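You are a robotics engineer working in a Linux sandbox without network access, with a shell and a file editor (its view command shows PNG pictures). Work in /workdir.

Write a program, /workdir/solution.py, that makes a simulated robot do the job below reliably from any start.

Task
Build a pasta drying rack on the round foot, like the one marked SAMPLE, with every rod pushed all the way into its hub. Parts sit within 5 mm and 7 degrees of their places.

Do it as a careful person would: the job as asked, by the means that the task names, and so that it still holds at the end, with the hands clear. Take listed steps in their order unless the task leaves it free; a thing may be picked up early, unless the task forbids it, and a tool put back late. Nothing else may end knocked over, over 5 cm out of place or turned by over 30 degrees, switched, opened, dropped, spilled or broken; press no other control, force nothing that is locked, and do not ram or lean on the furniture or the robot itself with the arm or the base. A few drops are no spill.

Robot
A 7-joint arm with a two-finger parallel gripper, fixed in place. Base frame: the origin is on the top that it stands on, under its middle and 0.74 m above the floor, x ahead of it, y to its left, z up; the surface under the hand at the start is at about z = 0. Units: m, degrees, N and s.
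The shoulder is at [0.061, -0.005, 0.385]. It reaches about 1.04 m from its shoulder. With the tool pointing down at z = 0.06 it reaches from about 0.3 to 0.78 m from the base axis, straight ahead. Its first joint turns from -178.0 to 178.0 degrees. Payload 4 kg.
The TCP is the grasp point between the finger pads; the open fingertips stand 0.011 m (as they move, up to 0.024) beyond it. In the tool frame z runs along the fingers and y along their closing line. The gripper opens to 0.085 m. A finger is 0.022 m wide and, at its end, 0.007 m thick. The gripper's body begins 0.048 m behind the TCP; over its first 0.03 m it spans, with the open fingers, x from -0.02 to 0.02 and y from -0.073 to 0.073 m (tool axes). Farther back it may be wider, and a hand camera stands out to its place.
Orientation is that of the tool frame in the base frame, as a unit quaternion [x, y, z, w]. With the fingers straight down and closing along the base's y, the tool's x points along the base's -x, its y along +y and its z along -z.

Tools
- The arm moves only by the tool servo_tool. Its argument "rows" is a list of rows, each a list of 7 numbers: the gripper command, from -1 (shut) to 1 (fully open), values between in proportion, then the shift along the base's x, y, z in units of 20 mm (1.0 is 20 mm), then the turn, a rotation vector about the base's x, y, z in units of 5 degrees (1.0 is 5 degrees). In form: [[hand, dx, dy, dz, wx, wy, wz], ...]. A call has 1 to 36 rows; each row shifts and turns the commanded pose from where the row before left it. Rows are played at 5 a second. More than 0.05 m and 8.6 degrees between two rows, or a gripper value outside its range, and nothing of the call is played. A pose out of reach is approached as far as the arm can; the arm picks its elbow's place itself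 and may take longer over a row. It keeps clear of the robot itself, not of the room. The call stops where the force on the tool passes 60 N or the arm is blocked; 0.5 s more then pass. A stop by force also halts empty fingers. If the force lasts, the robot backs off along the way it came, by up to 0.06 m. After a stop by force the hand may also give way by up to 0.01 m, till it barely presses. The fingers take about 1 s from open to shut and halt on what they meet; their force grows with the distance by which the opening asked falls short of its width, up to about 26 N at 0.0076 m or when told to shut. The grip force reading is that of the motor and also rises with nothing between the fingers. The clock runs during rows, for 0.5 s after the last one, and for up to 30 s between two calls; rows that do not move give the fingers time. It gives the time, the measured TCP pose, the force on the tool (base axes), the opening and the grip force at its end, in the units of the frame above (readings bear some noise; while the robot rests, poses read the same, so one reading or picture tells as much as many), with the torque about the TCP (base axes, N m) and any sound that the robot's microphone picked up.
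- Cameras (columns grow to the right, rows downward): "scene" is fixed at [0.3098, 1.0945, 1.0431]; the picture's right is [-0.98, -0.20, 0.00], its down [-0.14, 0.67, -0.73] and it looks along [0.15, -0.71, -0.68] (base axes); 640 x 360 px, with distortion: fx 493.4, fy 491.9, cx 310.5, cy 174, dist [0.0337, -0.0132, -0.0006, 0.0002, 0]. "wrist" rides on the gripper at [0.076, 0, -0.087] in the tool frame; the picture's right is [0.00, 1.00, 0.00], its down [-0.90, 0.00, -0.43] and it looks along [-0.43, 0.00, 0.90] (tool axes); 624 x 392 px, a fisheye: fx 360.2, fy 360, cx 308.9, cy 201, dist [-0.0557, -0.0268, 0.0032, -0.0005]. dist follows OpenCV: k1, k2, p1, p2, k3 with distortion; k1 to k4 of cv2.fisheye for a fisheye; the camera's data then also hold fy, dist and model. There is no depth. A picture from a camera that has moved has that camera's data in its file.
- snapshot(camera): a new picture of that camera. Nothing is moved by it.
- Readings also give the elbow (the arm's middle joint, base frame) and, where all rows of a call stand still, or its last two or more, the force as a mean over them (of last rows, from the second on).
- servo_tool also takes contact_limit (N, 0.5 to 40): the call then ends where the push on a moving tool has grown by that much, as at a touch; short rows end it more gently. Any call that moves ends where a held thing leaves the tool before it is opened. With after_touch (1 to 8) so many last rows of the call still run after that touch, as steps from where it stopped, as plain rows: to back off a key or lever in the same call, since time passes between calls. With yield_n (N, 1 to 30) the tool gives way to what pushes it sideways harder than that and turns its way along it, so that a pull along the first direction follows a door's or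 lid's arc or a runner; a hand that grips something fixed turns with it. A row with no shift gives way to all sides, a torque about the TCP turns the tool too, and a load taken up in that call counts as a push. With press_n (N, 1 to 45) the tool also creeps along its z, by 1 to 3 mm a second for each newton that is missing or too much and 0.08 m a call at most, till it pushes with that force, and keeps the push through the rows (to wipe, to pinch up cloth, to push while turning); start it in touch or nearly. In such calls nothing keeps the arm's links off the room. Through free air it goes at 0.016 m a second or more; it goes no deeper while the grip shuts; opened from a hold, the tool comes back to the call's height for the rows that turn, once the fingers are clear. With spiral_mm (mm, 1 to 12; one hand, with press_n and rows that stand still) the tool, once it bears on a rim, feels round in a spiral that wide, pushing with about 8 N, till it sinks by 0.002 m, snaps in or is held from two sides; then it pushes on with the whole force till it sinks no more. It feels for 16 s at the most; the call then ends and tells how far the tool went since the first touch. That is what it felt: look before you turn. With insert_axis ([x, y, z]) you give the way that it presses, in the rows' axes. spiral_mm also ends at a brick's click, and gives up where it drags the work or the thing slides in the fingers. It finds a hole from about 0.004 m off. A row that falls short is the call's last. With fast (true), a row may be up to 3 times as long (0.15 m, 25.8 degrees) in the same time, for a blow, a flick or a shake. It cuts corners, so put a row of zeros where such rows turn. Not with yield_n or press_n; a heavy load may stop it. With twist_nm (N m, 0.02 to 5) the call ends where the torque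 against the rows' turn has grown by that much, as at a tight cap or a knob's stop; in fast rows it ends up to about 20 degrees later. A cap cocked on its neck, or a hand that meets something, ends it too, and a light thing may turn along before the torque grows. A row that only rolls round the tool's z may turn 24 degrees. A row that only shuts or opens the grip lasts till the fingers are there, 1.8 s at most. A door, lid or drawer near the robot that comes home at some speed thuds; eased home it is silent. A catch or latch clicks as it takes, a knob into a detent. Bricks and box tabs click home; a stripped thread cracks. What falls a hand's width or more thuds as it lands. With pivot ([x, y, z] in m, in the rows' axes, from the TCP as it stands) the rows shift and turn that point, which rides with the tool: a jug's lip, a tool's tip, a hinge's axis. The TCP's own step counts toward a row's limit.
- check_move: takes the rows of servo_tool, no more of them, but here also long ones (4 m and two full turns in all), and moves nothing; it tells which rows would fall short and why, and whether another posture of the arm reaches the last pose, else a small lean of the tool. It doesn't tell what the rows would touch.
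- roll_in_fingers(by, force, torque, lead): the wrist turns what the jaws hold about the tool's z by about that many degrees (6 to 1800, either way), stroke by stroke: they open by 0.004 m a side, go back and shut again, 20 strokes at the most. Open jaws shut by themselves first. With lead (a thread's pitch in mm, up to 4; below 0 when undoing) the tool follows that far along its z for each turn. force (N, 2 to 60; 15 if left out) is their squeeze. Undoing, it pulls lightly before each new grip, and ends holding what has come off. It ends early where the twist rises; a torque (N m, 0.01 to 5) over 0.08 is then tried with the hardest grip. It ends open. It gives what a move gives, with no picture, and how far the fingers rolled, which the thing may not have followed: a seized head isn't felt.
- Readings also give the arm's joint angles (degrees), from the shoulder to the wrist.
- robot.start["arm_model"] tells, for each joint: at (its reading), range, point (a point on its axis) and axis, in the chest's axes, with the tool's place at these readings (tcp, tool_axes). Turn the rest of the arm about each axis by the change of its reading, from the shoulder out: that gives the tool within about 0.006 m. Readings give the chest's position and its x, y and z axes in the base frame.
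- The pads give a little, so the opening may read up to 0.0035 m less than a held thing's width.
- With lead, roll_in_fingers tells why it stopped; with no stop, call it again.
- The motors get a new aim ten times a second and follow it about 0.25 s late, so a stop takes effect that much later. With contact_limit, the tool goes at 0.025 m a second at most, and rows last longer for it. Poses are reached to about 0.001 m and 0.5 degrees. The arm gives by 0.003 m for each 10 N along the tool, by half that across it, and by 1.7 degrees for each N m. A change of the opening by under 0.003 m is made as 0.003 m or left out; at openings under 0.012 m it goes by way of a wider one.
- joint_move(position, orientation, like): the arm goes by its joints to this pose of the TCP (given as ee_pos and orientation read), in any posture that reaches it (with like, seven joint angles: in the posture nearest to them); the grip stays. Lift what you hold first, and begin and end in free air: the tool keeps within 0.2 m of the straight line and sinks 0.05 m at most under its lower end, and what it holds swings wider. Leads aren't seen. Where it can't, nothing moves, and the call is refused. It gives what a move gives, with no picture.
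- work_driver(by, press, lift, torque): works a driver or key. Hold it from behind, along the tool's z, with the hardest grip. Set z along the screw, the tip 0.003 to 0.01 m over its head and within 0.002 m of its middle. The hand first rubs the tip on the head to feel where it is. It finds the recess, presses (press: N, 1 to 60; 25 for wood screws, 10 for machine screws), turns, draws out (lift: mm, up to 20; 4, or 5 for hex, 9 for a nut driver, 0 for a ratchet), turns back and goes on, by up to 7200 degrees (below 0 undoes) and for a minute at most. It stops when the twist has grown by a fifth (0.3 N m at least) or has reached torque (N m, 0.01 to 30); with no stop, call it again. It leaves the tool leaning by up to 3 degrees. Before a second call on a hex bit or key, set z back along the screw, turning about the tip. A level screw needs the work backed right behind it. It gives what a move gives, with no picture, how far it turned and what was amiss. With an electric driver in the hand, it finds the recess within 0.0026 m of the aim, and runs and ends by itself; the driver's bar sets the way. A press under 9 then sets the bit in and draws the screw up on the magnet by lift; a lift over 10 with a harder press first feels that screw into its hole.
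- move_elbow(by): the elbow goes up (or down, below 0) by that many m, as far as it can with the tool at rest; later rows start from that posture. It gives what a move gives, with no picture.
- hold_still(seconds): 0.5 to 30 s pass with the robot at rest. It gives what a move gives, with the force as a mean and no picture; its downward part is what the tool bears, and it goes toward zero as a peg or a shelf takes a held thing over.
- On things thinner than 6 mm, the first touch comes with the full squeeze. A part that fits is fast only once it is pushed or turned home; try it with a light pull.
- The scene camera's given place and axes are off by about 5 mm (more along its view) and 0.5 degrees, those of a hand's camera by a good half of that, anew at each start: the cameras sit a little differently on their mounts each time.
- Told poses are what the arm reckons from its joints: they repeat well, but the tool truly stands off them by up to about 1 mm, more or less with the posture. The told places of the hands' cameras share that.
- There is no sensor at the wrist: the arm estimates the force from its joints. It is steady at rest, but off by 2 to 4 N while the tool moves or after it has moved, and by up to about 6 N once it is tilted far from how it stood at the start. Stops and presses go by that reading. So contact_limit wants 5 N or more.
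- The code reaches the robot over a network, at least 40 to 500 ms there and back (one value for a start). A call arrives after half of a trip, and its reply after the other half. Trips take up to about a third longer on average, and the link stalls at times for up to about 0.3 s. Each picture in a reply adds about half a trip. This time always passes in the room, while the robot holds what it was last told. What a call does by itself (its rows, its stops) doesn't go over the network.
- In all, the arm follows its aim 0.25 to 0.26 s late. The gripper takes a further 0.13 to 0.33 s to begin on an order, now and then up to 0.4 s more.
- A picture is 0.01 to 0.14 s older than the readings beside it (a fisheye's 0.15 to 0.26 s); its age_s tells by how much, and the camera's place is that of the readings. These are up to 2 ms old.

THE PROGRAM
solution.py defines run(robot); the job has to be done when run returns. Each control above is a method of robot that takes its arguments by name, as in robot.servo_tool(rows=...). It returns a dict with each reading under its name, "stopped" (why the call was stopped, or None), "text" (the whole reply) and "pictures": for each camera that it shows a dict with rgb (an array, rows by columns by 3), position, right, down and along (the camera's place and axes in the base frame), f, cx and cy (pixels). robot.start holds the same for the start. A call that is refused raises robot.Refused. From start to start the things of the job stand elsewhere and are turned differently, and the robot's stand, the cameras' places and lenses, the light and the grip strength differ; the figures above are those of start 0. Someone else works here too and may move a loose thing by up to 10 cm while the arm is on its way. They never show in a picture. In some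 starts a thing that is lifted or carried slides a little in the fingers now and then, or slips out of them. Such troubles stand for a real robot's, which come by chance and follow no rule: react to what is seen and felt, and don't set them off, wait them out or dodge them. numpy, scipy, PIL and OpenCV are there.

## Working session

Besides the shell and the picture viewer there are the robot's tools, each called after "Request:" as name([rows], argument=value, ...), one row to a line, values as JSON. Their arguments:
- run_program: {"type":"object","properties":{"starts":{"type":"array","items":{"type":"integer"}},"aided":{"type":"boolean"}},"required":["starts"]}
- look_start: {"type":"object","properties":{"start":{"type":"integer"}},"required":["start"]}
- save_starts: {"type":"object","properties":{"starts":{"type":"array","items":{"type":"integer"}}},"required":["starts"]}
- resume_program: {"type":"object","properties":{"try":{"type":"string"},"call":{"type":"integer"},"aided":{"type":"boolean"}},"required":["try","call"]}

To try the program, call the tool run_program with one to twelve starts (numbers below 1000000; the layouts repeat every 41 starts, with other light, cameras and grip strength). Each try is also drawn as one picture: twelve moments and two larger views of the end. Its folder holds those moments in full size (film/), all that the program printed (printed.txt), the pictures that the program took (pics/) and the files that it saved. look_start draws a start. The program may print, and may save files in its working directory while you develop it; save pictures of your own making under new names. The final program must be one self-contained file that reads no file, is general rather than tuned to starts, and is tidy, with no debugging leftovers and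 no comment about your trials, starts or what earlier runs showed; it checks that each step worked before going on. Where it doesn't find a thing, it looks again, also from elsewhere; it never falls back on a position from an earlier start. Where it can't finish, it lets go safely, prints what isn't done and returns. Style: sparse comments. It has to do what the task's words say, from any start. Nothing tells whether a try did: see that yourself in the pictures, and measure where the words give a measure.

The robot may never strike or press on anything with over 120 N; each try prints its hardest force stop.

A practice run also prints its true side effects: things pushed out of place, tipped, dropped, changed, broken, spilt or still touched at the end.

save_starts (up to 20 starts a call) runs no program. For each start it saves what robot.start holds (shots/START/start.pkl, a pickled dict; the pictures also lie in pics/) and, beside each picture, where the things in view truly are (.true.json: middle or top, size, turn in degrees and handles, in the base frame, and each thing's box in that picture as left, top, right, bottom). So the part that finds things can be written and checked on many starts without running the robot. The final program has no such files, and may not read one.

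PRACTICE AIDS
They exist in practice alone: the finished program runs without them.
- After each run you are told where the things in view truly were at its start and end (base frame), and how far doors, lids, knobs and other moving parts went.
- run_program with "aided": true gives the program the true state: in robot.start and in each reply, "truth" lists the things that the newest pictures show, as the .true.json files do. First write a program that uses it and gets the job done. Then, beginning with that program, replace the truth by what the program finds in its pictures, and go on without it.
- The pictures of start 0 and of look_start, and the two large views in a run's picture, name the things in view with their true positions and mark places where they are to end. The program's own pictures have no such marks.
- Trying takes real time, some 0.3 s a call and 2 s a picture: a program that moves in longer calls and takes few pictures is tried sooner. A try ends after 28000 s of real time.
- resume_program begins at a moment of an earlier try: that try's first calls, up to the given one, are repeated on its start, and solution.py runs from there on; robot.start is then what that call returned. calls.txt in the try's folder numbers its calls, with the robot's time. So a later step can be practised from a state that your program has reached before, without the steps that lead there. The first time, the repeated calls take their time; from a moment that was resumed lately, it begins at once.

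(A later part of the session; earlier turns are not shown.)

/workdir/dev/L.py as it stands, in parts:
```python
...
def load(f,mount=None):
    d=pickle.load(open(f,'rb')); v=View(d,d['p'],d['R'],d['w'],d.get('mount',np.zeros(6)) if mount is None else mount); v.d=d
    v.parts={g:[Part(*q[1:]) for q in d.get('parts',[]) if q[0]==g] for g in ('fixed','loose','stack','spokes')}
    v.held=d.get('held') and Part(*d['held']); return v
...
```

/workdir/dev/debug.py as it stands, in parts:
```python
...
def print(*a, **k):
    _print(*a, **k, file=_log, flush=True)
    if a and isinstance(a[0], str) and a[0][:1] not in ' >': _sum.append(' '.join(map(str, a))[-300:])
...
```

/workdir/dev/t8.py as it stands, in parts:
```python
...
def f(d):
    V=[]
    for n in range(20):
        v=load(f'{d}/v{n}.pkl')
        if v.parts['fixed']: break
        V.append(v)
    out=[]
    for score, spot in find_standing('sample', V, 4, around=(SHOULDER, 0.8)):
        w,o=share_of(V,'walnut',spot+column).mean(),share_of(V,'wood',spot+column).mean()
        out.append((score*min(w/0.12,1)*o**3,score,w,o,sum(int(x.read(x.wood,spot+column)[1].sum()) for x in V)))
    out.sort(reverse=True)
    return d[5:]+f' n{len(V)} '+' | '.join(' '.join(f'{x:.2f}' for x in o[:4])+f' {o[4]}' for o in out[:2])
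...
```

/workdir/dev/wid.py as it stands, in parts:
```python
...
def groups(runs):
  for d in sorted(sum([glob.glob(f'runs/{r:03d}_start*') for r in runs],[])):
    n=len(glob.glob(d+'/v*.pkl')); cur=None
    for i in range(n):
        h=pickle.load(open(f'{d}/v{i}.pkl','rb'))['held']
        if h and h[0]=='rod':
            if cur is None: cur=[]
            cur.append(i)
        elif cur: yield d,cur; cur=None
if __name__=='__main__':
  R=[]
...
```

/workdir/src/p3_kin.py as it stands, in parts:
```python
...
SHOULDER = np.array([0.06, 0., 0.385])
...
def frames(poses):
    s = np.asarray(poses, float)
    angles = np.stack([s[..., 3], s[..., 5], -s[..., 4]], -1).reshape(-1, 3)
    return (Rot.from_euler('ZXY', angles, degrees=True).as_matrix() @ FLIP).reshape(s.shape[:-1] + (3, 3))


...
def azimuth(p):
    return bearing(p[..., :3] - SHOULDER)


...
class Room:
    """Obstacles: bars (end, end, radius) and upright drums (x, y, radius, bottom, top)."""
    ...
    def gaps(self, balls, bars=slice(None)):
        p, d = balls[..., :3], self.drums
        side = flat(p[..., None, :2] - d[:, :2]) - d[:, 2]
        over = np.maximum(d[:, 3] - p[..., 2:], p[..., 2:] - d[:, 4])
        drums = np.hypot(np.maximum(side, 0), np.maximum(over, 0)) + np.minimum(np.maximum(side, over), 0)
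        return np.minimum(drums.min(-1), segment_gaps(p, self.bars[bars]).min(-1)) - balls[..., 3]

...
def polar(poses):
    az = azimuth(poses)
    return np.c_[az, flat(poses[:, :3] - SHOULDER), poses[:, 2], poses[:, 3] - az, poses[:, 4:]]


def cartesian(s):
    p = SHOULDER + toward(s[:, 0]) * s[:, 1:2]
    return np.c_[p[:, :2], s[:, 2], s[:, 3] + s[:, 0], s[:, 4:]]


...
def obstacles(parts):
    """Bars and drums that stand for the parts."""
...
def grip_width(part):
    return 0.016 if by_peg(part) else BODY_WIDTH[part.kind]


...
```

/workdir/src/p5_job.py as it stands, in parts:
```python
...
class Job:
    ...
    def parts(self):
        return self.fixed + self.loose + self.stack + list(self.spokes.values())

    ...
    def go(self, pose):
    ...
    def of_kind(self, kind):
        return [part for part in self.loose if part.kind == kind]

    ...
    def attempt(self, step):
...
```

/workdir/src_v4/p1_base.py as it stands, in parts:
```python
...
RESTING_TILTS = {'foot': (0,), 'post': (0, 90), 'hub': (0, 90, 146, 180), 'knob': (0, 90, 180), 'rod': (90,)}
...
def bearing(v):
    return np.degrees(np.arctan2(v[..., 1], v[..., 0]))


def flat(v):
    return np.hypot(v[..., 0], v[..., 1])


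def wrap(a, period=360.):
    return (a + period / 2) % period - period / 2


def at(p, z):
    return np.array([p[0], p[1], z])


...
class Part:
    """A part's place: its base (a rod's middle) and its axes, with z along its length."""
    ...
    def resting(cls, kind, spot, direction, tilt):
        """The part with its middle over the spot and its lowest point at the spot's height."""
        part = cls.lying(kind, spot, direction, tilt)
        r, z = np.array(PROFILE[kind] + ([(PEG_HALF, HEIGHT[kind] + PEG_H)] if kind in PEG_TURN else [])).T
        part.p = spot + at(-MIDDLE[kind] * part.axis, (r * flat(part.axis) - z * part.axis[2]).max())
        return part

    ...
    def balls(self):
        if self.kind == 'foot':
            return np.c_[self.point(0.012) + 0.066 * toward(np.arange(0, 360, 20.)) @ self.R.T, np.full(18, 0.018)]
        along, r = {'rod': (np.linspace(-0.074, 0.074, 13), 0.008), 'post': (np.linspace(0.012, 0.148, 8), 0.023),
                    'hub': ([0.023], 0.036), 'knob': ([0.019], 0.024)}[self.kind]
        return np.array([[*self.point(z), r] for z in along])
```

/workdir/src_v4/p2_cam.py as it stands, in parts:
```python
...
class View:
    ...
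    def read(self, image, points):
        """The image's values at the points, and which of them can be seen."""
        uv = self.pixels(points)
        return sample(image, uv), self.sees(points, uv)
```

Request:
run_program(starts=[50,59,75,76,78,79,80,45,48,49])

```text
start 50: the program ran to its end; ended at 1486 s after 734 calls; force stops 0; side effects: none; picture: runs/052_start50/film.png
truly, at the start (base frame, m): round rack foot middle [0.325, 0.315, 0.02], turned -26.0 degrees; rack post middle [0.179, 0.361, 0.083], turned -94.0 degrees; rack hub middle [0.285, 0.515, 0.031], turned 50.0 degrees; drying rod middle [0.635, 0.145, 0.018], turned 116.0 degrees; drying rod middle [0.622, 0.172, 0.018], turned 116.0 degrees; drying rod middle [0.609, 0.201, 0.018], turned 116.0 degrees; drying rod middle [0.595, 0.23, 0.018], turned 116.0 degrees; rack hub middle [-0.078, 0.418, 0.031], turned 81.0 degrees; drying rod middle [0.581, 0.259, 0.018], turned 116.0 degrees; drying rod middle [0.567, 0.288, 0.018], turned 116.0 degrees; drying rod middle [0.142, 0.546, 0.018], turned 119.0 degrees; drying rod middle [0.126, 0.574, 0.018], turned 119.0 degrees; rack hub middle [0.194, 0.215, 0.031], turned 151.0 degrees; drying rod middle [0.111, 0.602, 0.018], turned 119.0 degrees; drying rod middle [0.095, 0.63, 0.018], turned 119.0 degrees; drying rod middle [0.079, 0.658, 0.018], turned 119.0 degrees
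truly, at the end (base frame, m): round rack foot middle [0.324, 0.316, 0.02], turned -26.0 degrees; rack post middle [0.324, 0.316, 0.107], turned -117.0 degrees; rack hub middle [0.324, 0.317, 0.251], turned 93.0 degrees; drying rod middle [0.412, 0.322, 0.246], turned -86.0 degrees; drying rod middle [0.236, 0.311, 0.246], turned 94.0 degrees; drying rod middle [0.319, 0.405, 0.246], turned 4.0 degrees; drying rod middle [0.246, 0.356, 0.2], turned 64.0 degrees; rack hub middle [0.324, 0.317, 0.296], turned -147.0 degrees; drying rod middle [0.284, 0.238, 0.2], turned 153.0 degrees; drying rod middle [0.363, 0.395, 0.2], turned -26.0 degrees; drying rod middle [0.404, 0.277, 0.2], turned -116.0 degrees; drying rod middle [0.33, 0.228, 0.246], turned -177.0 degrees; rack hub middle [0.324, 0.316, 0.205], turned 153.0 degrees; drying rod middle [0.275, 0.39, 0.293], turned 34.0 degrees; drying rod middle [0.373, 0.244, 0.292], turned -146.0 degrees; drying rod middle [0.25, 0.269, 0.292], turned 122.0 degrees
the rod slid in the fingers. | the rod slid in the fingers. | the rod slid in the fingers. | The rack is built. | END 1484.9 pics 171

start 59: the program ran to its end; ended at 991 s after 575 calls; force stops 0; side effects: none; picture: runs/052_start59/film.png
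truly, at the start (base frame, m): round rack foot middle [0.327, 0.385, 0.02], turned 42.0 degrees; rack post middle [0.468, 0.208, 0.083], turned 134.0 degrees; rack hub middle [0.059, 0.417, 0.031], turned -108.0 degrees; drying rod middle [0.63, 0.269, 0.018], turned 139.0 degrees; drying rod middle [0.607, 0.289, 0.018], turned 139.0 degrees; drying rod middle [0.583, 0.31, 0.018], turned 139.0 degrees; drying rod middle [0.559, 0.331, 0.018], turned 139.0 degrees; rack hub middle [0.301, 0.195, 0.031], turned -115.0 degrees; drying rod middle [0.535, 0.352, 0.018], turned 139.0 degrees; drying rod middle [0.511, 0.373, 0.018], turned 139.0 degrees; drying rod middle [0.169, 0.597, 0.018], turned 152.0 degrees; drying rod middle [0.141, 0.612, 0.018], turned 152.0 degrees; rack hub middle [0.337, 0.581, 0.031], turned -177.0 degrees; drying rod middle [0.113, 0.627, 0.018], turned 152.0 degrees; drying rod middle [0.084, 0.642, 0.018], turned 152.0 degrees; drying rod middle [0.056, 0.657, 0.018], turned 152.0 degrees
truly, at the end (base frame, m): round rack foot middle [0.327, 0.385, 0.02], turned 42.0 degrees; rack post middle [0.327, 0.385, 0.107], turned -138.0 degrees; rack hub middle [0.328, 0.386, 0.296], turned 102.0 degrees; drying rod middle [0.355, 0.47, 0.246], turned -19.0 degrees; drying rod middle [0.412, 0.36, 0.246], turned -107.0 degrees; drying rod middle [0.393, 0.445, 0.2], turned -46.0 degrees; drying rod middle [0.261, 0.327, 0.2], turned 132.0 degrees; rack hub middle [0.327, 0.386, 0.205], turned 42.0 degrees; drying rod middle [0.387, 0.321, 0.2], turned -137.0 degrees; drying rod middle [0.268, 0.451, 0.2], turned 43.0 degrees; drying rod middle [0.244, 0.414, 0.246], turned 71.0 degrees; drying rod middle [0.3, 0.302, 0.246], turned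 162.0 degrees; rack hub middle [0.328, 0.386, 0.251], turned 162.0 degrees; drying rod middle [0.242, 0.368, 0.292], turned 102.0 degrees; drying rod middle [0.414, 0.406, 0.292], turned -77.0 degrees; drying rod middle [0.347, 0.3, 0.292], turned -167.0 degrees
The rack is built. | END 990.3 pics 126

start 75: the program ran to its end; ended at 1231 s after 626 calls; force stops 0; side effects: none; picture: runs/052_start75/film.png
truly, at the start (base frame, m): round rack foot middle [0.23, 0.247, 0.02], turned -145.0 degrees; rack post middle [0.584, 0.006, 0.083], turned -178.0 degrees; rack hub middle [0.303, 0.514, 0.031], turned -105.0 degrees; drying rod middle [0.679, 0.129, 0.018], turned 146.0 degrees; drying rod middle [0.654, 0.146, 0.018], turned 146.0 degrees; drying rod middle [0.627, 0.163, 0.018], turned 146.0 degrees; drying rod middle [0.601, 0.181, 0.018], turned 146.0 degrees; rack hub middle [0.398, 0.456, 0.031], turned 54.0 degrees; drying rod middle [0.574, 0.199, 0.018], turned 146.0 degrees; drying rod middle [0.547, 0.216, 0.018], turned 146.0 degrees; drying rod middle [0.165, 0.394, 0.018], turned 144.0 degrees; drying rod middle [0.14, 0.413, 0.018], turned 144.0 degrees; rack hub middle [0.409, 0.317, 0.031], turned 123.0 degrees; drying rod middle [0.114, 0.432, 0.018], turned 144.0 degrees; drying rod middle [0.088, 0.45, 0.018], turned 144.0 degrees; drying rod middle [0.062, 0.469, 0.018], turned 144.0 degrees
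truly, at the end (base frame, m): round rack foot middle [0.279, 0.33, 0.02], turned -139.0 degrees; rack post middle [0.279, 0.33, 0.107], turned 131.0 degrees; rack hub middle [0.279, 0.33, 0.205], turned -139.0 degrees; drying rod middle [0.365, 0.348, 0.293], turned -79.0 degrees; drying rod middle [0.192, 0.313, 0.293], turned 102.0 degrees; drying rod middle [0.296, 0.244, 0.293], turned -168.0 degrees; drying rod middle [0.261, 0.417, 0.292], turned 12.0 degrees; rack hub middle [0.279, 0.331, 0.296], turned 102.0 degrees; drying rod middle [0.362, 0.301, 0.246], turned -110.0 degrees; drying rod middle [0.195, 0.359, 0.246], turned 72.0 degrees; drying rod middle [0.347, 0.386, 0.2], turned -50.0 degrees; drying rod middle [0.212, 0.272, 0.2], turned 132.0 degrees; rack hub middle [0.279, 0.33, 0.251], turned 162.0 degrees; drying rod middle [0.221, 0.397, 0.2], turned 42.0 degrees; drying rod middle [0.338, 0.264, 0.2], turned 41.0 degrees; drying rod middle [0.307, 0.414, 0.246], turned -19.0 degrees
the fingers missed the hub. | the rod slid in the fingers. | the knob slipped. | the knob is out of reach. | the knob is out of reach. | the knob is out of reach. | the knob is out of reach. | the knob is out of reach. | the knob is out of reach. | the knob is out of reach. | Giving up: too many setbacks. | Not in place: knob. | END 1230.7 pics 184

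start 76: the program ran to its end; ended at 1254 s after 613 calls; force stops 0; side effects: none; picture: runs/052_start76/film.png
truly, at the start (base frame, m): round rack foot middle [0.619, 0.189, 0.02], turned 6.0 degrees; rack post middle [0.639, 0.009, 0.083], turned -63.0 degrees; rack hub middle [0.385, -0.033, 0.031], turned -130.0 degrees; drying rod middle [0.816, -0.151, 0.018], turned 151.0 degrees; drying rod middle [0.789, -0.136, 0.018], turned 151.0 degrees; drying rod middle [0.762, -0.121, 0.018], turned 151.0 degrees; drying rod middle [0.734, -0.105, 0.018], turned 151.0 degrees; rack hub middle [0.424, 0.17, 0.031], turned -116.0 degrees; drying rod middle [0.706, -0.089, 0.018], turned 151.0 degrees; drying rod middle [0.678, -0.074, 0.018], turned 151.0 degrees; drying rod middle [0.427, 0.373, 0.018], turned 153.0 degrees; drying rod middle [0.398, 0.388, 0.018], turned 153.0 degrees; rack hub middle [0.277, 0.17, 0.031], turned -70.0 degrees; drying rod middle [0.37, 0.402, 0.018], turned 153.0 degrees; drying rod middle [0.342, 0.417, 0.018], turned 153.0 degrees; drying rod middle [0.313, 0.432, 0.018], turned 153.0 degrees
truly, at the end (base frame, m): round rack foot middle [0.564, 0.12, 0.02], turned 15.0 degrees; rack post middle [0.564, 0.12, 0.107], turned -75.0 degrees; rack hub middle [0.564, 0.121, 0.251], turned -45.0 degrees; drying rod middle [0.542, 0.036, 0.292], turned 166.0 degrees; drying rod middle [0.627, 0.058, 0.246], turned -135.0 degrees; drying rod middle [0.627, 0.183, 0.246], turned 133.0 degrees; drying rod middle [0.542, 0.206, 0.2], turned 15.0 degrees; rack hub middle [0.564, 0.12, 0.205], turned -75.0 degrees; drying rod middle [0.479, 0.098, 0.2], turned 105.0 degrees; drying rod middle [0.649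, 0.145, 0.2], turned -74.0 degrees; drying rod middle [0.588, 0.035, 0.2], turned -164.0 degrees; drying rod middle [0.502, 0.058, 0.246], turned 136.0 degrees; rack hub middle [0.565, 0.121, 0.296], turned -15.0 degrees; drying rod middle [0.503, 0.184, 0.247], turned 44.0 degrees; drying rod middle [0.587, 0.206, 0.292], turned -15.0 degrees; drying rod middle [0.479, 0.144, 0.292], turned 75.0 degrees
the rod slid in the fingers. | The rack is built. | END 1253.3 pics 153

start 78: the program ran to its end; ended at 1673 s after 742 calls; force stops 0; side effects: none; picture: runs/052_start78/film.png
truly, at the start (base frame, m): round rack foot middle [0.412, 0.156, 0.02], turned -150.0 degrees; rack post middle [0.604, -0.004, 0.083], turned -164.0 degrees; rack hub middle [0.439, 0.354, 0.031], turned 83.0 degrees; drying rod middle [0.744, 0.062, 0.018], turned 143.0 degrees; drying rod middle [0.719, 0.08, 0.018], turned 143.0 degrees; drying rod middle [0.694, 0.099, 0.018], turned 143.0 degrees; drying rod middle [0.668, 0.118, 0.018], turned 143.0 degrees; rack hub middle [0.171, 0.116, 0.031], turned -132.0 degrees; drying rod middle [0.642, 0.137, 0.018], turned 143.0 degrees; drying rod middle [0.616, 0.156, 0.018], turned 143.0 degrees; drying rod middle [0.205, 0.357, 0.018], turned 118.0 degrees; drying rod middle [0.19, 0.386, 0.018], turned 118.0 degrees; rack hub middle [0.304, 0.311, 0.031], turned 157.0 degrees; drying rod middle [0.175, 0.414, 0.018], turned 118.0 degrees; drying rod middle [0.159, 0.442, 0.018], turned 118.0 degrees; drying rod middle [0.144, 0.47, 0.018], turned 118.0 degrees
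truly, at the end (base frame, m): round rack foot middle [0.412, 0.156, 0.02], turned -150.0 degrees; rack post middle [0.412, 0.156, 0.107], turned -150.0 degrees; rack hub middle [0.413, 0.157, 0.251], turned 59.0 degrees; drying rod middle [0.489, 0.112, 0.246], turned -120.0 degrees; drying rod middle [0.37, 0.079, 0.246], turned 152.0 degrees; drying rod middle [0.458, 0.081, 0.2], turned -147.0 degrees; drying rod middle [0.371, 0.234, 0.2], turned 29.0 degrees; rack hub middle [0.413, 0.157, 0.296], turned -91.0 degrees; drying rod middle [0.335, 0.113, 0.2], turned 119.0 degrees; drying rod middle [0.489, 0.2, 0.2], turned -60.0 degrees; drying rod middle [0.458, 0.233, 0.246], turned -31.0 degrees; drying rod middle [0.337, 0.202, 0.246], turned 60.0 degrees; rack hub middle [0.412, 0.156, 0.205], turned -151.0 degrees; drying rod middle [0.414, 0.245, 0.292], turned 0.0 degrees; drying rod middle [0.412, 0.069, 0.292], turned 179.0 degrees; drying rod middle [0.325, 0.158, 0.292], turned 89.0 degrees
the rod slid in the fingers. | the rod slid in the fingers. | the rod slid in the fingers. | the rod slid in the fingers. | the hub slipped. | the rod slid in the fingers. | the rod slid in the fingers. | The rack is built. | END 1671.1 pics 187

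start 79: the program ran to its end; ended at 1122 s after 618 calls; force stops 0; side effects: none; picture: runs/052_start79/film.png
truly, at the start (base frame, m): round rack foot middle [0.487, -0.132, 0.02], turned 104.0 degrees; rack post middle [0.403, -0.36, 0.083], turned -145.0 degrees; rack hub middle [0.664, -0.144, 0.031], turned 157.0 degrees; drying rod middle [0.645, -0.443, 0.018], turned 110.0 degrees; drying rod middle [0.634, -0.415, 0.018], turned 110.0 degrees; drying rod middle [0.623, -0.385, 0.018], turned 110.0 degrees; drying rod middle [0.612, -0.355, 0.018], turned 110.0 degrees; rack hub middle [0.193, 0.07, 0.031], turned -136.0 degrees; drying rod middle [0.601, -0.325, 0.018], turned 110.0 degrees; drying rod middle [0.59, -0.295, 0.018], turned 110.0 degrees; drying rod middle [0.425, 0.144, 0.018], turned 71.0 degrees; drying rod middle [0.435, 0.174, 0.018], turned 71.0 degrees; rack hub middle [0.537, 0.051, 0.031], turned 128.0 degrees; drying rod middle [0.445, 0.205, 0.018], turned 71.0 degrees; drying rod middle [0.455, 0.235, 0.018], turned 71.0 degrees; drying rod middle [0.465, 0.265, 0.018], turned 71.0 degrees
truly, at the end (base frame, m): round rack foot middle [0.488, -0.132, 0.02], turned 104.0 degrees; rack post middle [0.488, -0.132, 0.107], turned -76.0 degrees; rack hub middle [0.488, -0.132, 0.205], turned -76.0 degrees; drying rod middle [0.404, -0.109, 0.293], turned 75.0 degrees; drying rod middle [0.426, -0.194, 0.246], turned 135.0 degrees; drying rod middle [0.574, -0.111, 0.2], turned -76.0 degrees; drying rod middle [0.403, -0.154, 0.2], turned 105.0 degrees; rack hub middle [0.489, -0.132, 0.296], turned -106.0 degrees; drying rod middle [0.51, -0.218, 0.2], turned -165.0 degrees; drying rod middle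 [0.468, -0.047, 0.2], turned 14.0 degrees; drying rod middle [0.428, -0.069, 0.246], turned 44.0 degrees; drying rod middle [0.55, -0.196, 0.246], turned -135.0 degrees; rack hub middle [0.489, -0.133, 0.251], turned -46.0 degrees; drying rod middle [0.552, -0.071, 0.246], turned -45.0 degrees; drying rod middle [0.574, -0.156, 0.292], turned -106.0 degrees; drying rod middle [0.465, -0.217, 0.292], turned 164.0 degrees
the rod slid in the fingers. | The rack is built. | END 1121.2 pics 135

start 80: the program ran to its end; ended at 1266 s after 698 calls; force stops 0; side effects: none; picture: runs/052_start80/film.png
truly, at the start (base frame, m): round rack foot middle [0.23, 0.168, 0.02], turned 12.0 degrees; rack post middle [0.5, 0.342, 0.083], turned 29.0 degrees; rack hub middle [0.47, 0.107, 0.031], turned 120.0 degrees; drying rod middle [0.755, 0.05, 0.018], turned 143.0 degrees; drying rod middle [0.731, 0.068, 0.018], turned 143.0 degrees; drying rod middle [0.705, 0.087, 0.018], turned 143.0 degrees; drying rod middle [0.68, 0.106, 0.018], turned 143.0 degrees; rack hub middle [0.307, 0.327, 0.031], turned 75.0 degrees; drying rod middle [0.654, 0.125, 0.018], turned 143.0 degrees; drying rod middle [0.628, 0.144, 0.018], turned 143.0 degrees; drying rod middle [0.263, 0.43, 0.018], turned 139.0 degrees; drying rod middle [0.239, 0.451, 0.018], turned 139.0 degrees; rack hub middle [0.381, 0.387, 0.031], turned 107.0 degrees; drying rod middle [0.215, 0.472, 0.018], turned 139.0 degrees; drying rod middle [0.19, 0.493, 0.018], turned 139.0 degrees; drying rod middle [0.166, 0.514, 0.018], turned 139.0 degrees
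truly, at the end (base frame, m): round rack foot middle [0.401, 0.225, 0.02], turned 4.0 degrees; rack post middle [0.401, 0.225, 0.107], turned -86.0 degrees; drying rod middle [0.755, 0.05, 0.018], turned 143.0 degrees; drying rod middle [0.731, 0.068, 0.018], turned 143.0 degrees; drying rod middle [0.706, 0.087, 0.018], turned 143.0 degrees; drying rod middle [0.68, 0.106, 0.018], turned 143.0 degrees; rack hub middle [0.107, 0.284, 0.028], turned 124.0 degrees; drying rod middle [0.396, 0.313, 0.2], turned 3.0 degrees; drying rod middle [0.488, 0.234, 0.2], turned -83.0 degrees; drying rod middle [0.312, 0.221, 0.2], turned 92.0 degrees; rack hub middle [0.566, 0.0, 0.031], turned 105.0 degrees; drying rod middle [0.215, 0.473, 0.018], turned 139.0 degrees; drying rod middle [0.191, 0.494, 0.018], turned 139.0 degrees; drying rod middle [0.166, 0.515, 0.018], turned 139.0 degrees; drying rod middle [0.141, 0.537, 0.018], turned 139.0 degrees; rack knob middle [0.641, -0.06, 0.02], turned -2.0 degrees
the post slipped. | the hub slipped. | the hub could not be stood up. | the hub could not be stood up. | the hub could not be stood up. | the hub could not be stood up. | the hub could not be stood up. | the hub could not be stood up. | the hub could not be stood up. | Giving up: too many setbacks. | Not in place: hub, a rod of hub 2, a rod of hub 2, a rod of hub 2, a rod of hub 2, hub, a rod of hub 3, a rod of hub 3, a rod of hub 3, a rod of hub 3, knob. | END 1265.7 pics 174

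start 45: the program ran to its end; ended at 1161 s after 615 calls; force stops 0; side effects: none; picture: runs/052_start45/film.png
truly, at the start (base frame, m): round rack foot middle [0.488, 0.166, 0.02], turned -51.0 degrees; rack post middle [0.523, -0.032, 0.083], turned -163.0 degrees; rack hub middle [0.608, 0.277, 0.031], turned -141.0 degrees; drying rod middle [0.689, -0.213, 0.018], turned 131.0 degrees; drying rod middle [0.669, -0.19, 0.018], turned 131.0 degrees; drying rod middle [0.648, -0.166, 0.018], turned 131.0 degrees; drying rod middle [0.627, -0.142, 0.018], turned 131.0 degrees; rack hub middle [0.207, 0.417, 0.031], turned 49.0 degrees; drying rod middle [0.606, -0.118, 0.018], turned 131.0 degrees; drying rod middle [0.585, -0.094, 0.018], turned 131.0 degrees; drying rod middle [0.423, 0.345, 0.018], turned 122.0 degrees; drying rod middle [0.406, 0.372, 0.018], turned 122.0 degrees; rack hub middle [0.285, 0.139, 0.031], turned -19.0 degrees; drying rod middle [0.389, 0.399, 0.018], turned 122.0 degrees; drying rod middle [0.372, 0.427, 0.018], turned 122.0 degrees; drying rod middle [0.356, 0.454, 0.018], turned 122.0 degrees
truly, at the end (base frame, m): round rack foot middle [0.488, 0.166, 0.02], turned -51.0 degrees; rack post middle [0.488, 0.166, 0.107], turned -140.0 degrees; rack hub middle [0.488, 0.166, 0.205], turned -140.0 degrees; drying rod middle [0.575, 0.181, 0.292], turned 101.0 degrees; drying rod middle [0.401, 0.152, 0.292], turned 100.0 degrees; drying rod middle [0.502, 0.08, 0.292], turned -171.0 degrees; drying rod middle [0.571, 0.136, 0.246], turned -109.0 degrees; rack hub middle [0.488, 0.167, 0.296], turned 11.0 degrees; drying rod middle [0.456, 0.084, 0.246], turned 159.0 degrees; drying rod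 middle [0.543, 0.098, 0.2], turned -141.0 degrees; drying rod middle [0.555, 0.223, 0.2], turned -50.0 degrees; drying rod middle [0.419, 0.111, 0.2], turned 129.0 degrees; rack hub middle [0.488, 0.166, 0.251], turned -19.0 degrees; drying rod middle [0.433, 0.235, 0.2], turned 38.0 degrees; drying rod middle [0.519, 0.249, 0.246], turned -20.0 degrees; drying rod middle [0.406, 0.198, 0.246], turned 69.0 degrees
the hub slipped. | the rod slid in the fingers. | The rack is built. | END 1160.4 pics 148

start 48: the program ran to its end; ended at 1162 s after 619 calls; force stops 0; side effects: none; picture: runs/052_start48/film.png
truly, at the start (base frame, m): round rack foot middle [0.516, -0.03, 0.02], turned 92.0 degrees; rack post middle [0.381, 0.067, 0.083], turned -105.0 degrees; rack hub middle [0.458, -0.17, 0.031], turned 110.0 degrees; drying rod middle [0.536, -0.41, 0.018], turned 88.0 degrees; drying rod middle [0.536, -0.379, 0.018], turned 88.0 degrees; drying rod middle [0.537, -0.347, 0.018], turned 88.0 degrees; drying rod middle [0.538, -0.315, 0.018], turned 88.0 degrees; rack hub middle [0.458, 0.113, 0.031], turned 96.0 degrees; drying rod middle [0.539, -0.283, 0.018], turned 88.0 degrees; drying rod middle [0.54, -0.251, 0.018], turned 88.0 degrees; drying rod middle [0.626, 0.162, 0.018], turned 110.0 degrees; drying rod middle [0.615, 0.192, 0.018], turned 110.0 degrees; rack hub middle [0.43, 0.3, 0.031], turned 37.0 degrees; drying rod middle [0.604, 0.223, 0.018], turned 110.0 degrees; drying rod middle [0.593, 0.253, 0.018], turned 110.0 degrees; drying rod middle [0.582, 0.283, 0.018], turned 110.0 degrees
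truly, at the end (base frame, m): round rack foot middle [0.516, -0.03, 0.02], turned 91.0 degrees; rack post middle [0.517, -0.03, 0.107], turned -180.0 degrees; rack hub middle [0.517, -0.03, 0.205], turned 90.0 degrees; drying rod middle [0.561, -0.106, 0.247], turned 31.0 degrees; drying rod middle [0.592, -0.076, 0.293], turned -121.0 degrees; drying rod middle [0.562, 0.045, 0.292], turned -30.0 degrees; drying rod middle [0.441, -0.074, 0.246], turned 121.0 degrees; rack hub middle [0.517, -0.03, 0.251], turned 120.0 degrees; drying rod middle [0.517, -0.118, 0.2], turned -179.0 degrees; drying rod middle [0.605, -0.03, 0.2], turned -90.0 degrees; drying rod middle [0.428, -0.03, 0.2], turned 90.0 degrees; drying rod middle [0.516, 0.058, 0.2], turned 1.0 degrees; rack hub middle [0.517, -0.03, 0.296], turned 59.0 degrees; drying rod middle [0.594, 0.013, 0.246], turned -62.0 degrees; drying rod middle [0.473, 0.046, 0.246], turned 31.0 degrees; drying rod middle [0.472, -0.106, 0.293], turned 150.0 degrees
the hub slipped. | the rod slid in the fingers. | the rod slid in the fingers. | The rack is built. | END 1161.5 pics 159

start 49: the program ran to its end; ended at 1271 s after 692 calls; force stops 0; side effects: none; picture: runs/052_start49/film.png
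truly, at the start (base frame, m): round rack foot middle [0.387, 0.23, 0.02], turned -141.0 degrees; rack post middle [0.386, 0.42, 0.083], turned -6.0 degrees; rack hub middle [0.091, 0.272, 0.031], turned -65.0 degrees; drying rod middle [0.702, 0.068, 0.018], turned 139.0 degrees; drying rod middle [0.679, 0.088, 0.018], turned 139.0 degrees; drying rod middle [0.655, 0.109, 0.018], turned 139.0 degrees; drying rod middle [0.631, 0.13, 0.018], turned 139.0 degrees; rack hub middle [0.192, 0.136, 0.031], turned 51.0 degrees; drying rod middle [0.607, 0.151, 0.018], turned 139.0 degrees; drying rod middle [0.582, 0.172, 0.018], turned 139.0 degrees; drying rod middle [0.272, 0.503, 0.018], turned 130.0 degrees; drying rod middle [0.251, 0.527, 0.018], turned 130.0 degrees; rack hub middle [0.009, 0.516, 0.031], turned -2.0 degrees; drying rod middle [0.231, 0.552, 0.018], turned 130.0 degrees; drying rod middle [0.21, 0.576, 0.018], turned 130.0 degrees; drying rod middle [0.19, 0.601, 0.018], turned 130.0 degrees
truly, at the end (base frame, m): round rack foot middle [0.387, 0.23, 0.02], turned -141.0 degrees; rack post middle [0.388, 0.23, 0.107], turned -50.0 degrees; rack hub middle [0.388, 0.231, 0.251], turned -20.0 degrees; drying rod middle [0.471, 0.199, 0.246], turned -112.0 degrees; drying rod middle [0.357, 0.148, 0.246], turned 160.0 degrees; drying rod middle [0.332, 0.299, 0.2], turned 40.0 degrees; drying rod middle [0.444, 0.163, 0.2], turned -140.0 degrees; rack hub middle [0.388, 0.231, 0.205], turned 40.0 degrees; drying rod middle [0.32, 0.174, 0.2], turned 130.0 degrees; drying rod middle [0.456, 0.287, 0.2], turned -51.0 degrees; drying rod middle [0.419, 0.313, 0.246], turned -21.0 degrees; drying rod middle [0.306, 0.262, 0.246], turned 70.0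 degrees; rack hub middle [0.388, 0.231, 0.296], turned 100.0 degrees; drying rod middle [0.374, 0.318, 0.292], turned 9.0 degrees; drying rod middle [0.403, 0.144, 0.292], turned -171.0 degrees; drying rod middle [0.301, 0.217, 0.292], turned 98.0 degrees
the rod slid in the fingers. | the rod slid in the fingers. | the rod slid in the fingers. | the rod slid in the fingers. | The rack is built. | END 1270.0 pics 172
```

```bash
cd /workdir && awk '/add_part knob/{f=1} f' runs/052_start75/log.txt | grep -v fit_spoke | head -24 | cut -c1-190; echo; awk '/the hub slipped/{f=1} f' runs/052_start80/log.txt | grep -v -E 'fit_spoke|elbow|      m ' | head -32 | cut -c1-230
```

```text
> add_part knob t=1048
      m [v151] q0.95 knob[416.4 167.9  -0. ]y-0.0 d[-0.3 -0.4 -0. ] tilt 0.0
    play True None miss [-0.2  0.3  0.3] pose [-34.8 -22.5   0. ] F [-0.7, -1.4, -0.4] 
  pick knob[416.4 167.9  -0. ]y-0.0 f -> None w=0.0316 pose=[  0.42    0.165   0.031 -34.77  -22.5     0.   ] q=[17.8, 57.6, 8.8, 101.7, -35.7, 43.2, -15.7] knob[ 7.9  0.  31.3]y0.1 ax[-0.38
    play False stopped in row 5: the held thing left the tool; th miss [ 0.3 -0.5  0.5] pose [-34.8 -22.5   0. ] F [-0.5, -0.5, 0.5] [18.8, 48.8, 11.8, 101.4, -31.5, 51.9, -19.9]
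Setback: the knob slipped out of the fingers.
> recover t=1067
> on_rack knob[424.7 161.9  74.1]y-34.8 t=1070
> check_rack t=1070
      m [v153,v154] q0.84 hub[279.6 330.4 266.5]y101.1 d[ 0.   0.1 -0. ] tilt 0.0
      m [v153,v154] q0.65 foot[280.3 330.2  -0. ]y41.4 d[ 0.6 -0.2  0. ] tilt 0.0
> seek knob [0.4247 0.1619 0.0941] t=1082
> identify knob [0.4247 0.1619 0.0941] t=1082
    fit_fallen knob [v155,v156] [0.4247 0.1619 0.    ] -> [0.9231,knob[423.1 173.   15.4]y176.0] (array([0.07, 0.99, 0.1 ]), '')
    fit_fallen knob [v157,v158] [0.4245 0.1929 0.    ] -> [0.9020,knob[422.8 172.2  15.6]y176.0] (array([0.07, 1.  , 0.05]), '')
> add_part knob t=1111
> shift knob[422.8 172.2  15.6]y176.0 [ 0.655 -0.03   0.   ] t=1111
Setback: the knob is out of reach.
> recover t=1111
> check_rack t=1114
      m [v160,v161] q0.74 hub[279.5 330.3 266.5]y101.1 d[-0.1 -0.1 -0. ] tilt 0.0
      m [v160,v161] q0.65 foot[280.1 330.   -0. ]y41.4 d[ 0.6 -0.3  0. ] tilt 0.0
> add_part knob t=1126
> shift knob[422.8 172.2  15.6]y176.0 [ 0.655 -0.03   0.   ] t=1126

Setback: the hub slipped out of the fingers.
> recover t=583
> on_rack hub[209.6 307.1 219.3]y68.1 ax[ 0.003 -0.009  1.   ] t=586
> check_rack t=586
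> seek hub [0.2096 0.3069 0.2423] t=593
> identify hub [0.2096 0.3069 0.2423] t=593
    fit_fallen hub [v88,v89] [0.2096 0.3069 0.    ] -> [0.8846,hub[209.7 357.8  27.5]y-41.2] (array([-0.66, -0.75,  0.  ]), '')
    fit_fallen hub [v90,v91] [0.1946 0.3405 0.    ] -> [0.9126,hub[210.  357.6  27. ]y-41.2] (array([-0.66, -0.75, -0.  ]), '')
> add_part hub t=617
> shift hub[210.  357.6  27. ]y-41.2 [0.13 0.33 0.  ] t=617
    play True None miss [-0.1  0.3 -0.1] pose [ 48.8 -22.5   0. ] F [-1.0, -0.1, 1.2] 
  pick hub[209.3 357.1  27. ]y-41.2 f -> None w=0.0557 pose=[  0.197   0.343   0.038  48.845 -22.5     0.   ] q=[57.3, 58.2, -9.5, 98.1, 3.1, 46.0, -17.6] hub[21.1  0.   3. ]y90.0 ax[-0.923  0.001  0.385]
  feel v93 -> True hub[20.8 -0.2  2.7]y89.9 ax[-0.917  0.002  0.398] lp=-113.4
  feel v94 -> True hub[20.8 -0.1  2.7]y90.0 ax[-0.917  0.001  0.4  ] lp=-113.6
    play True None miss [-0.2  0.4  0.8] pose [  3.  -23.6   0. ] F [-3.0, 0.4, 1.5] 
  let_go -> hub[152.8 331.7  27.7]y-86.7 pose=[  0.163   0.332   0.102   3.024 -23.57    0.   ] q=[49.4, 45.9, -9.9, 114.4, -19.8, 35.9, -36.4]
> shift hub[153.  331.3  27.8]y-86.7 [0.13 0.33 0.  ] t=644
    play True None miss [-0.1  0.  -0.9] pose [  2.9 -15.    0. ] F [-1.8, 0.5, 1.9] 
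  pick hub[154.1 334.   27.8]y-87.1 f -> None w=0.0557 pose=[  0.134   0.333   0.039   2.909 -15.      0.   ] q=[58.4, 51.8, -9.4, 120.7, -21.4, 16.1, -41.0] hub[21.9  0.   5.5]y89.9 ax[-0.966  0.002  0.258]
  feel v96 -> True hub[21.8 -0.1  5.6]y89.9 ax[-0.967  0.002  0.255] lp=-104.8
  feel v97 -> True hub[21.8 -0.1  5.6]y89.9 ax[-0.967  0.001  0.256] lp=-104.8
    play False stopped in row 8: the force on the tool changed by miss [ 0.3 -0.1  1.2] pose [  3.  -14.8   0. ] F [-2.0, 1.7, 2.2] [58.3, 51.7, -9.5, 121.3, -21.4, 15.6, -40.5]
  let_go -> hub[153.2 331.2  28. ]y-86.7 pose=[  0.152   0.331   0.107   3.242 -14.948  -0.037] q=[58.4, 41.1, -6.2, 120.2, -19.3, 27.7, -42.3]
> shift hub[153.  331.3  27.8]y-86.7 [0.13 0.33 0.  ] t=668
    play True None miss [ 0.1 -0.4 -0.2] pose [  3.4 -15.    0. ] F [-1.3, 1.0, 2.5] 
  pick hub[153.3 327.7  27.8]y-86.6 f -> None w=0.0559 pose=[  0.133   0.327   0.039   3.414 -15.      0.   ] q=[57.9, 51.6, -9.7, 122.0, -21.6, 15.1, -40.0] hub[21.9  0.   6.2]y89.8 ax[-0.966  0.003  0.258]
  feel v99 -> True hub[21.7 -0.3  6.2]y89.7 ax[-0.967  0.005  0.255] lp=-104.8
  feel v100 -> True hub[21.7 -0.3  6.2]y89.6 ax[-0.967  0.006  0.255] lp=-104.8
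    play True None miss [0.7 0.4 0.9] pose [  3.  -14.8   0. ] F [-2.2, 1.3, 6.7] 
  let_go -> hub[153.6 331.9  27.7]y-86.4 pose=[  0.151   0.331   0.106   3.024 -14.772   0.   ] q=[58.5, 41.3, -6.0, 120.2, -19.7, 27.5, -41.9]
Setback: the hub could not be stood up.
> recover t=691
```

```bash
cd /workdir && python - <<'E'
import cv2,numpy as np
cv2.imwrite('pics/a.png',np.vstack([cv2.imread(f'runs/052_start{s}/film.png')[600:] for s in (75,80)]))
E
```

```text
(no output)
```

View /workdir/pics/a.png

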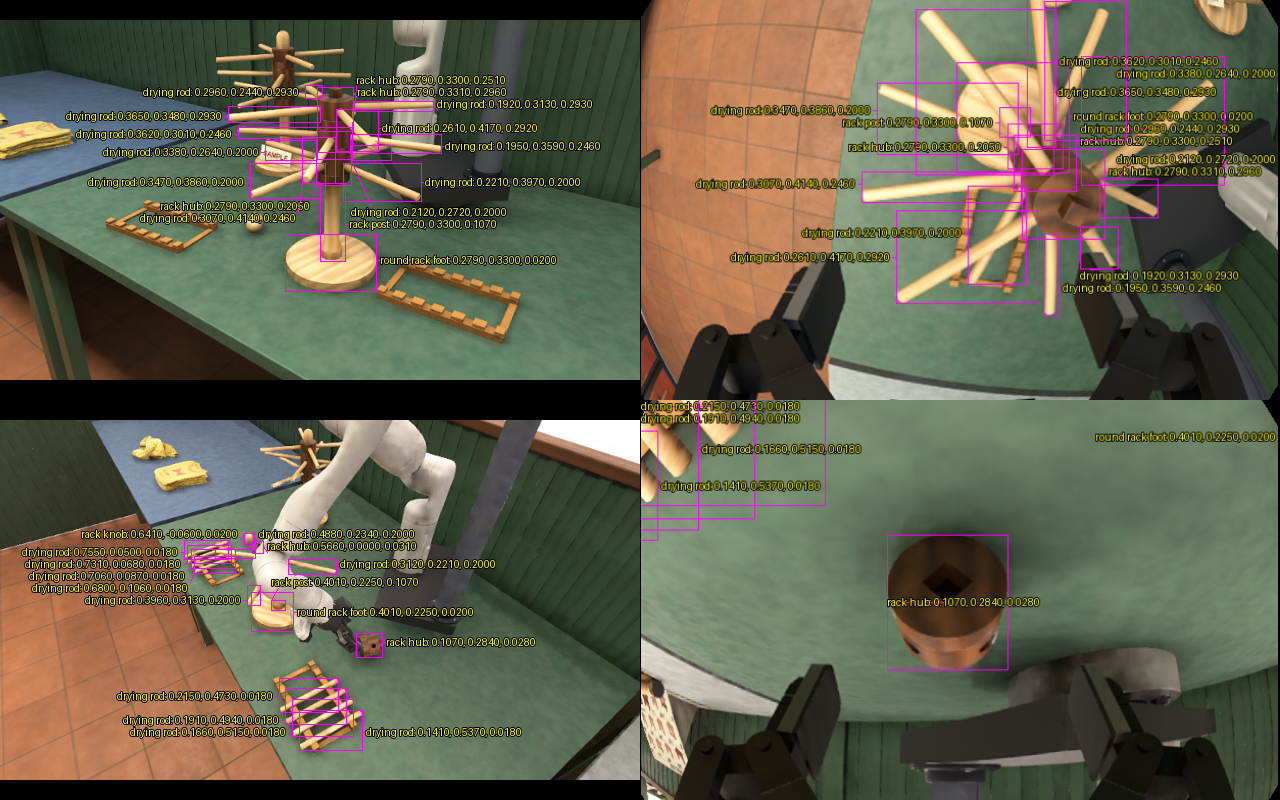

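```bash
cd /workdir && cat > dev/slips.py <<'E'
import glob,re,sys
for d in sorted(sum([glob.glob(f'runs/{int(a):03d}_start*') for a in sys.argv[1:]],[])):
    L=open(d+'/log.txt').read().split('\n')
    for i,l in enumerate(L):
        if l.startswith('Setback') and 'slipped' in l:
            s=[];o=''
            for m in L[i+1:]:
                if m.startswith('> on_rack'): o=o or re.sub(r'\s+',' ',m[10:].split(']')[0])
                if 'fit_fallen' in m: s.append(re.sub(r'\s+',' ',m.split('->')[1]).replace('(array(','').replace("), '')",''))
                if m.startswith(('> add','Setb','> clear','> place')): break
            print(d[5:],o,'|',len(s),s[-1:])
E
python dev/slips.py 37 38 47 48 51 52
cat > dev/fake.py <<'E'
exec(open('/workdir/dev/L.py').read())
import re,io
class FakeArm(Arm):
    def __init__(s,pose): s.reading={'stopped':None}; s.opening=s.width=0.085; s.set(pose); s.obj=0
    def set(s,pose): s.pose=np.array(pose,float); s.p=s.pose[:3].copy(); s.R=frames(s.pose)
    def play(s,poses,rest=0,**o):
        poses=np.array(poses,float); poses[:,3]=s.pose[3]+wrap(np.diff(poses[:,3],prepend=s.pose[3])).cumsum(); s.set(poses[-1]); return True
    def grip(s,o): s.opening=o; s.width=max(o,s.obj); return s.width
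    def raise_elbow(s): pass
    def wound_up(s): return False
class Done(Exception): pass
class R: Refused=ZeroDivisionError
class Fake(Job):
    def __init__(j,d,n):
        v=load(f'{d}/v{n}.pkl'); P=v.parts; j.robot=R
        j.fixed,j.loose,j.stack=P['fixed'],P['loose'],P['stack']; j.spokes=dict(zip(v.d['keys'],P['spokes']))
        for q,c in zip(j.loose,v.d['cradled']): q.cradled=c
        j.slots=[Part('rod',*s,cradled=True) for s in v.d['slots']]; j.middle=v.d['middle']
        j.maps=[load(f'{d}/v{i}.pkl',v.d['mount']) for i in range(8)]
        j.lost,j.pushed,j.unseen,j.held,j.span,j.slid,j.setbacks,j.bumps,j.rng=[],[],set(),None,0.,False,0,0,np.random.default_rng(0)
        j.arm=FakeArm(cartesian(np.array([[azimuth(j.stack[0].p),.42,.47,0,10,0]]))[0]); j.log=[]; j.v=v
    def look(j): return j.arm
    def feel(j,v): return True
    def refresh(j,*a): return True
    refresh_lying=refresh
    def check_rack(j): pass
    def pick(j,part,costs):
        j.arm.obj=grip_width(part); Job.pick(j,part,costs); j.log.append(f'pick{polar(j.arm.pose[None])[0].round(2).tolist()}')
    def sight(j,pose): j.go(pose); raise Done
def states(runs):
    out=[]
    for d in sorted(sum([glob.glob(f'/workdir/runs/{a:03d}_start*') for a in runs],[])):
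        L=open(d+'/log.txt').read()
        for m in re.finditer(r'> add_(part (\w+)|rod).*\n(?:    elbow.*\n)*      m \[v(\d+)\]',L): out.append((d,m[2] or 'rod',int(m[3])))
    return out
def setup(d,kind,n,seed):
    rng=np.random.default_rng(seed); j=Fake(d,n)
    part=min(j.of_kind(kind),key=lambda q:flat(q.p-j.v.p-0.08*j.v.R[:,2])); j.loose.remove(part)
    if part.cradled: j.slots.append(part)
    room=Room(*obstacles(j.parts())); room.drums=room.drums[1:]
    while True:
        t=rng.random()*(rng.random()<0.7); spot=at(part.p+t*(j.stack[0].p-part.p)+rng.normal(size=3)*0.05,0)
        tilt=rng.choice(RESTING_TILTS[kind]) if rng.random()<0.3 else 90
        q=Part.resting(kind,spot,rng.uniform(0,360),tilt)
        if room.gaps(q.balls()).min()>-0.004 and flat(spot-SHOULDER)>0.17: break
    j.loose=[p for p in j.loose if p.kind!=kind or kind!='hub']+[q]
    return j,q,tilt
def trial(a):
    d,kind,n,seed=a; j,q,tilt=setup(*a); t=time.time(); buf=io.StringIO(); ok=False
    info=f'{d[14:]} {kind} v{n} s{seed} tilt{tilt} az{azimuth(q.middle):.0f} r{flat(q.middle-SHOULDER):.2f} dir{wrap(bearing(q.axis)-azimuth(q.p)):.0f} rack{flat(q.middle-j.stack[0].p):.2f} n{len(j.spokes)}'
    if kind=='rod': j.of_kind=lambda k:[p for p in j.loose if p.kind==k and (k!='rod' or p not in keep)]; keep=j.loose[:-1]
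    with contextlib.redirect_stdout(buf):
        try: j.attempt(j.advance)
        except Done: ok=True
        except Trouble: pass
    S=buf.getvalue().replace('Setback: ','').strip().split('\n')
    return ok,kind,len(j.log),len(S)*bool(S[0]),time.time()-t,info,S[-1]
if __name__=='__main__' and sys.argv[0].endswith('fake.py'):
    from multiprocessing import Pool
    S=states([51,52]); rng=np.random.default_rng(1); A=[]
    for kind,c in zip(('post','hub','knob','rod'),map(int,sys.argv[1:5])):
        K=[s for s in S if s[1]==kind]; A+=[(*K[(7*i)%len(K)],i) for i in range(c)]
    Rs=[]
    for r in Pool(2).imap(trial,A):
        Rs.append(r)
        if not r[0]: print(r[5],'picks',r[2],r[6],flush=True)
    for kind in ('post','hub','knob','rod'):
        K=[r for r in Rs if r[1]==kind]
        if K: print(kind,sum(r[0] for r in K),'/',len(K),'picks',np.bincount([r[2] for r in K if r[0]]),'setbacks',np.bincount([r[3] for r in K if r[0]]),'t',np.mean([r[4] for r in K]).round(1))
E
export OMP_NUM_THREADS=1 OPENBLAS_NUM_THREADS=1; timeout 570 python dev/fake.py 15 30 25 20
```

```text
037_start11 hub[ 535. -266.1 133.6 | 2 [' [0.8614,hub[ 557.4 -319.1 -0.1]y90.0 ax[-0.005 -0.009 1. ]] [-0.01, -0.01, 1. ]']
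038_start22 hub[153.5 611.9 74.5 | 2 [' [0.8889,hub[161.5 614.3 -0.5]y90.0] [ 0., -0., 1.]']
038_start23 hub[ 287.6 -243.1 75.2 | 2 [' [0.9293,hub[ 280.7 -228.9 45.5]y90.0] [-0., -0., -1.]']
038_start23 hub[444.3 297.2 96.7 | 2 [' [0.9515,hub[396.4 350.4 27.2]y47.5] [ 0.74, -0.68, -0. ]']
047_start20 rod[539.1 127.6 364.4 | 4 [' [0.9328,rod[ 535.4 -127.4 6.1]y85.1] [ 0.08, 1. , -0.02]']
047_start27 hub[ 61.7 357.9 15.3 | 2 [' [0.9000,hub[ 62.2 358.8 -0.1]y90.0] [ 0., -0., 1.]']
052_start45 hub[263.8 388.3 145.  | 2 [' [0.8800,hub[243.9 399.8 -0.2]y90.0] [0., 0., 1.]']
052_start48 hub[385.3 210. 13.  | 2 [' [0.8900,hub[383.8 209.1 0.2]y90.0] [ 0., -0., 1.]']
052_start75 knob[424.7 161.9 74.1 | 2 [' [0.9020,knob[422.8 172.2 15.6]y176.0] [0.07, 1. , 0.05]']
052_start78 hub[172. 117.2 19.4 | 2 [' [0.9216,hub[170.1 115.1 -0.2]y90.0 ax[0.004 0.008 1. ]] [0. , 0.01, 1. ]']
052_start80 post[500.8 340.9 15.2 | 2 [' [0.9038,post[500.6 341.7 0.6]y90.0] [-0., 0., 1.]']
052_start80 hub[209.6 307.1 219.3 | 2 [' [0.9126,hub[210. 357.6 27. ]y-41.2] [-0.66, -0.75, -0. ]']
052_start59 post v22 s11 tilt90 az23 r0.38 dir-83 rack0.25 n0 picks 24 the post could not be stood up.
051_start46 hub v75 s2 tilt90 az37 r0.28 dir33 rack0.14 n4 picks 0 the hub is out of reach.
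052_start49 hub v34 s5 tilt90 az53 r0.20 dir101 rack0.22 n0 picks 24 the hub could not be stood up.
052_start59 hub v56 s6 tilt90 az73 r0.49 dir172 rack0.15 n4 picks 0 the hub is out of reach.
051_start54 hub v86 s12 tilt180 az-34 r0.27 dir75 rack0.25 n8 picks 24 the hub could not be stood up.
052_start50 hub v32 s14 tilt90 az43 r0.22 dir-133 rack0.19 n0 picks 24 the hub could not be stood up.
052_start75 hub v47 s15 tilt90 az71 r0.65 dir-66 rack0.29 n0 picks 24 the hub could not be stood up.
052_start80 hub v83 s17 tilt146 az77 r0.34 dir-139 rack0.29 n4 picks 24 the hub could not be stood up.
051_start46 hub v44 s19 tilt146 az11 r0.50 dir-142 rack0.14 n0 picks 24 the hub could not be stood up.
051_start55 hub v108 s21 tilt90 az7 r0.25 dir148 rack0.20 n8 picks 0 the hub is out of reach.
052_start59 hub v26 s23 tilt90 az39 r0.33 dir35 rack0.17 n0 picks 24 the hub could not be stood up.
051_start54 hub v56 s29 tilt90 az-24 r0.33 dir162 rack0.18 n4 picks 24 the hub could not be stood up.
052_start76 knob v143 s2 tilt90 az-23 r0.51 dir93 rack0.32 n12 picks 24 the knob could not be stood up.
051_start47 knob v122 s3 tilt90 az19 r0.43 dir155 rack0.20 n12 picks 24 the knob could not be stood up.
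052_start50 knob v161 s4 tilt90 az63 r0.67 dir-140 rack0.28 n12 picks 24 the knob could not be stood up.
052_start45 knob v137 s6 tilt90 az4 r0.29 dir-123 rack0.20 n12 picks 0 the knob is out of reach.
052_start78 knob v177 s7 tilt90 az21 r0.56 dir-20 rack0.18 n12 picks 24 the knob could not be stood up.
052_start59 knob v116 s9 tilt0 az48 r0.36 dir-48 rack0.12 n12 picks 0 the knob is out of reach.
052_start79 knob v125 s12 tilt180 az-43 r0.57 dir85 rack0.26 n12 picks 0 the knob is out of reach.
051_start54 knob v117 s13 tilt90 az-33 r0.75 dir-108 rack0.29 n12 picks 0 the knob is out of reach.
052_start75 knob v151 s14 tilt90 az44 r0.23 dir-133 rack0.18 n12 picks 0 the knob is out of reach.
051_start42 knob v130 s17 tilt180 az-23 r0.66 dir-38 rack0.26 n12 picks 0 the knob is out of reach.
051_start55 knob v138 s18 tilt90 az-32 r0.75 dir-97 rack0.38 n12 picks 0 the knob is out of reach.
052_start76 knob v143 s19 tilt90 az-19 r0.54 dir-61 rack0.30 n12 picks 24 the knob could not be stood up.
052_start50 knob v161 s21 tilt90 az69 r0.49 dir86 rack0.17 n12 picks 24 the knob could not be stood up.
052_start45 knob v137 s23 tilt90 az-6 r0.42 dir81 rack0.21 n12 picks 0 the knob is out of reach.
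051_start47 rod v82 s10 tilt90 az57 r0.45 dir-8 rack0.14 n7 picks 0 the rod is out of reach.
051_start54 rod v109 s14 tilt90 az-37 r0.56 dir-48 rack0.19 n11 picks 0 the rod is out of reach.
post 14 / 15 picks [0 3 6 3 0 0 0 0 0 0 0 0 0 0 0 0 0 0 0 0 0 0 2] setbacks [12  0  0  0  0  0  2] t 0.8
hub 19 / 30 picks [ 0  1 11  6  1] setbacks [19] t 1.4
knob 11 / 25 picks [0 2 1 7 1] setbacks [11] t 3.3
rod 18 / 20 picks [ 0  0 18] setbacks [18] t 0.5
```

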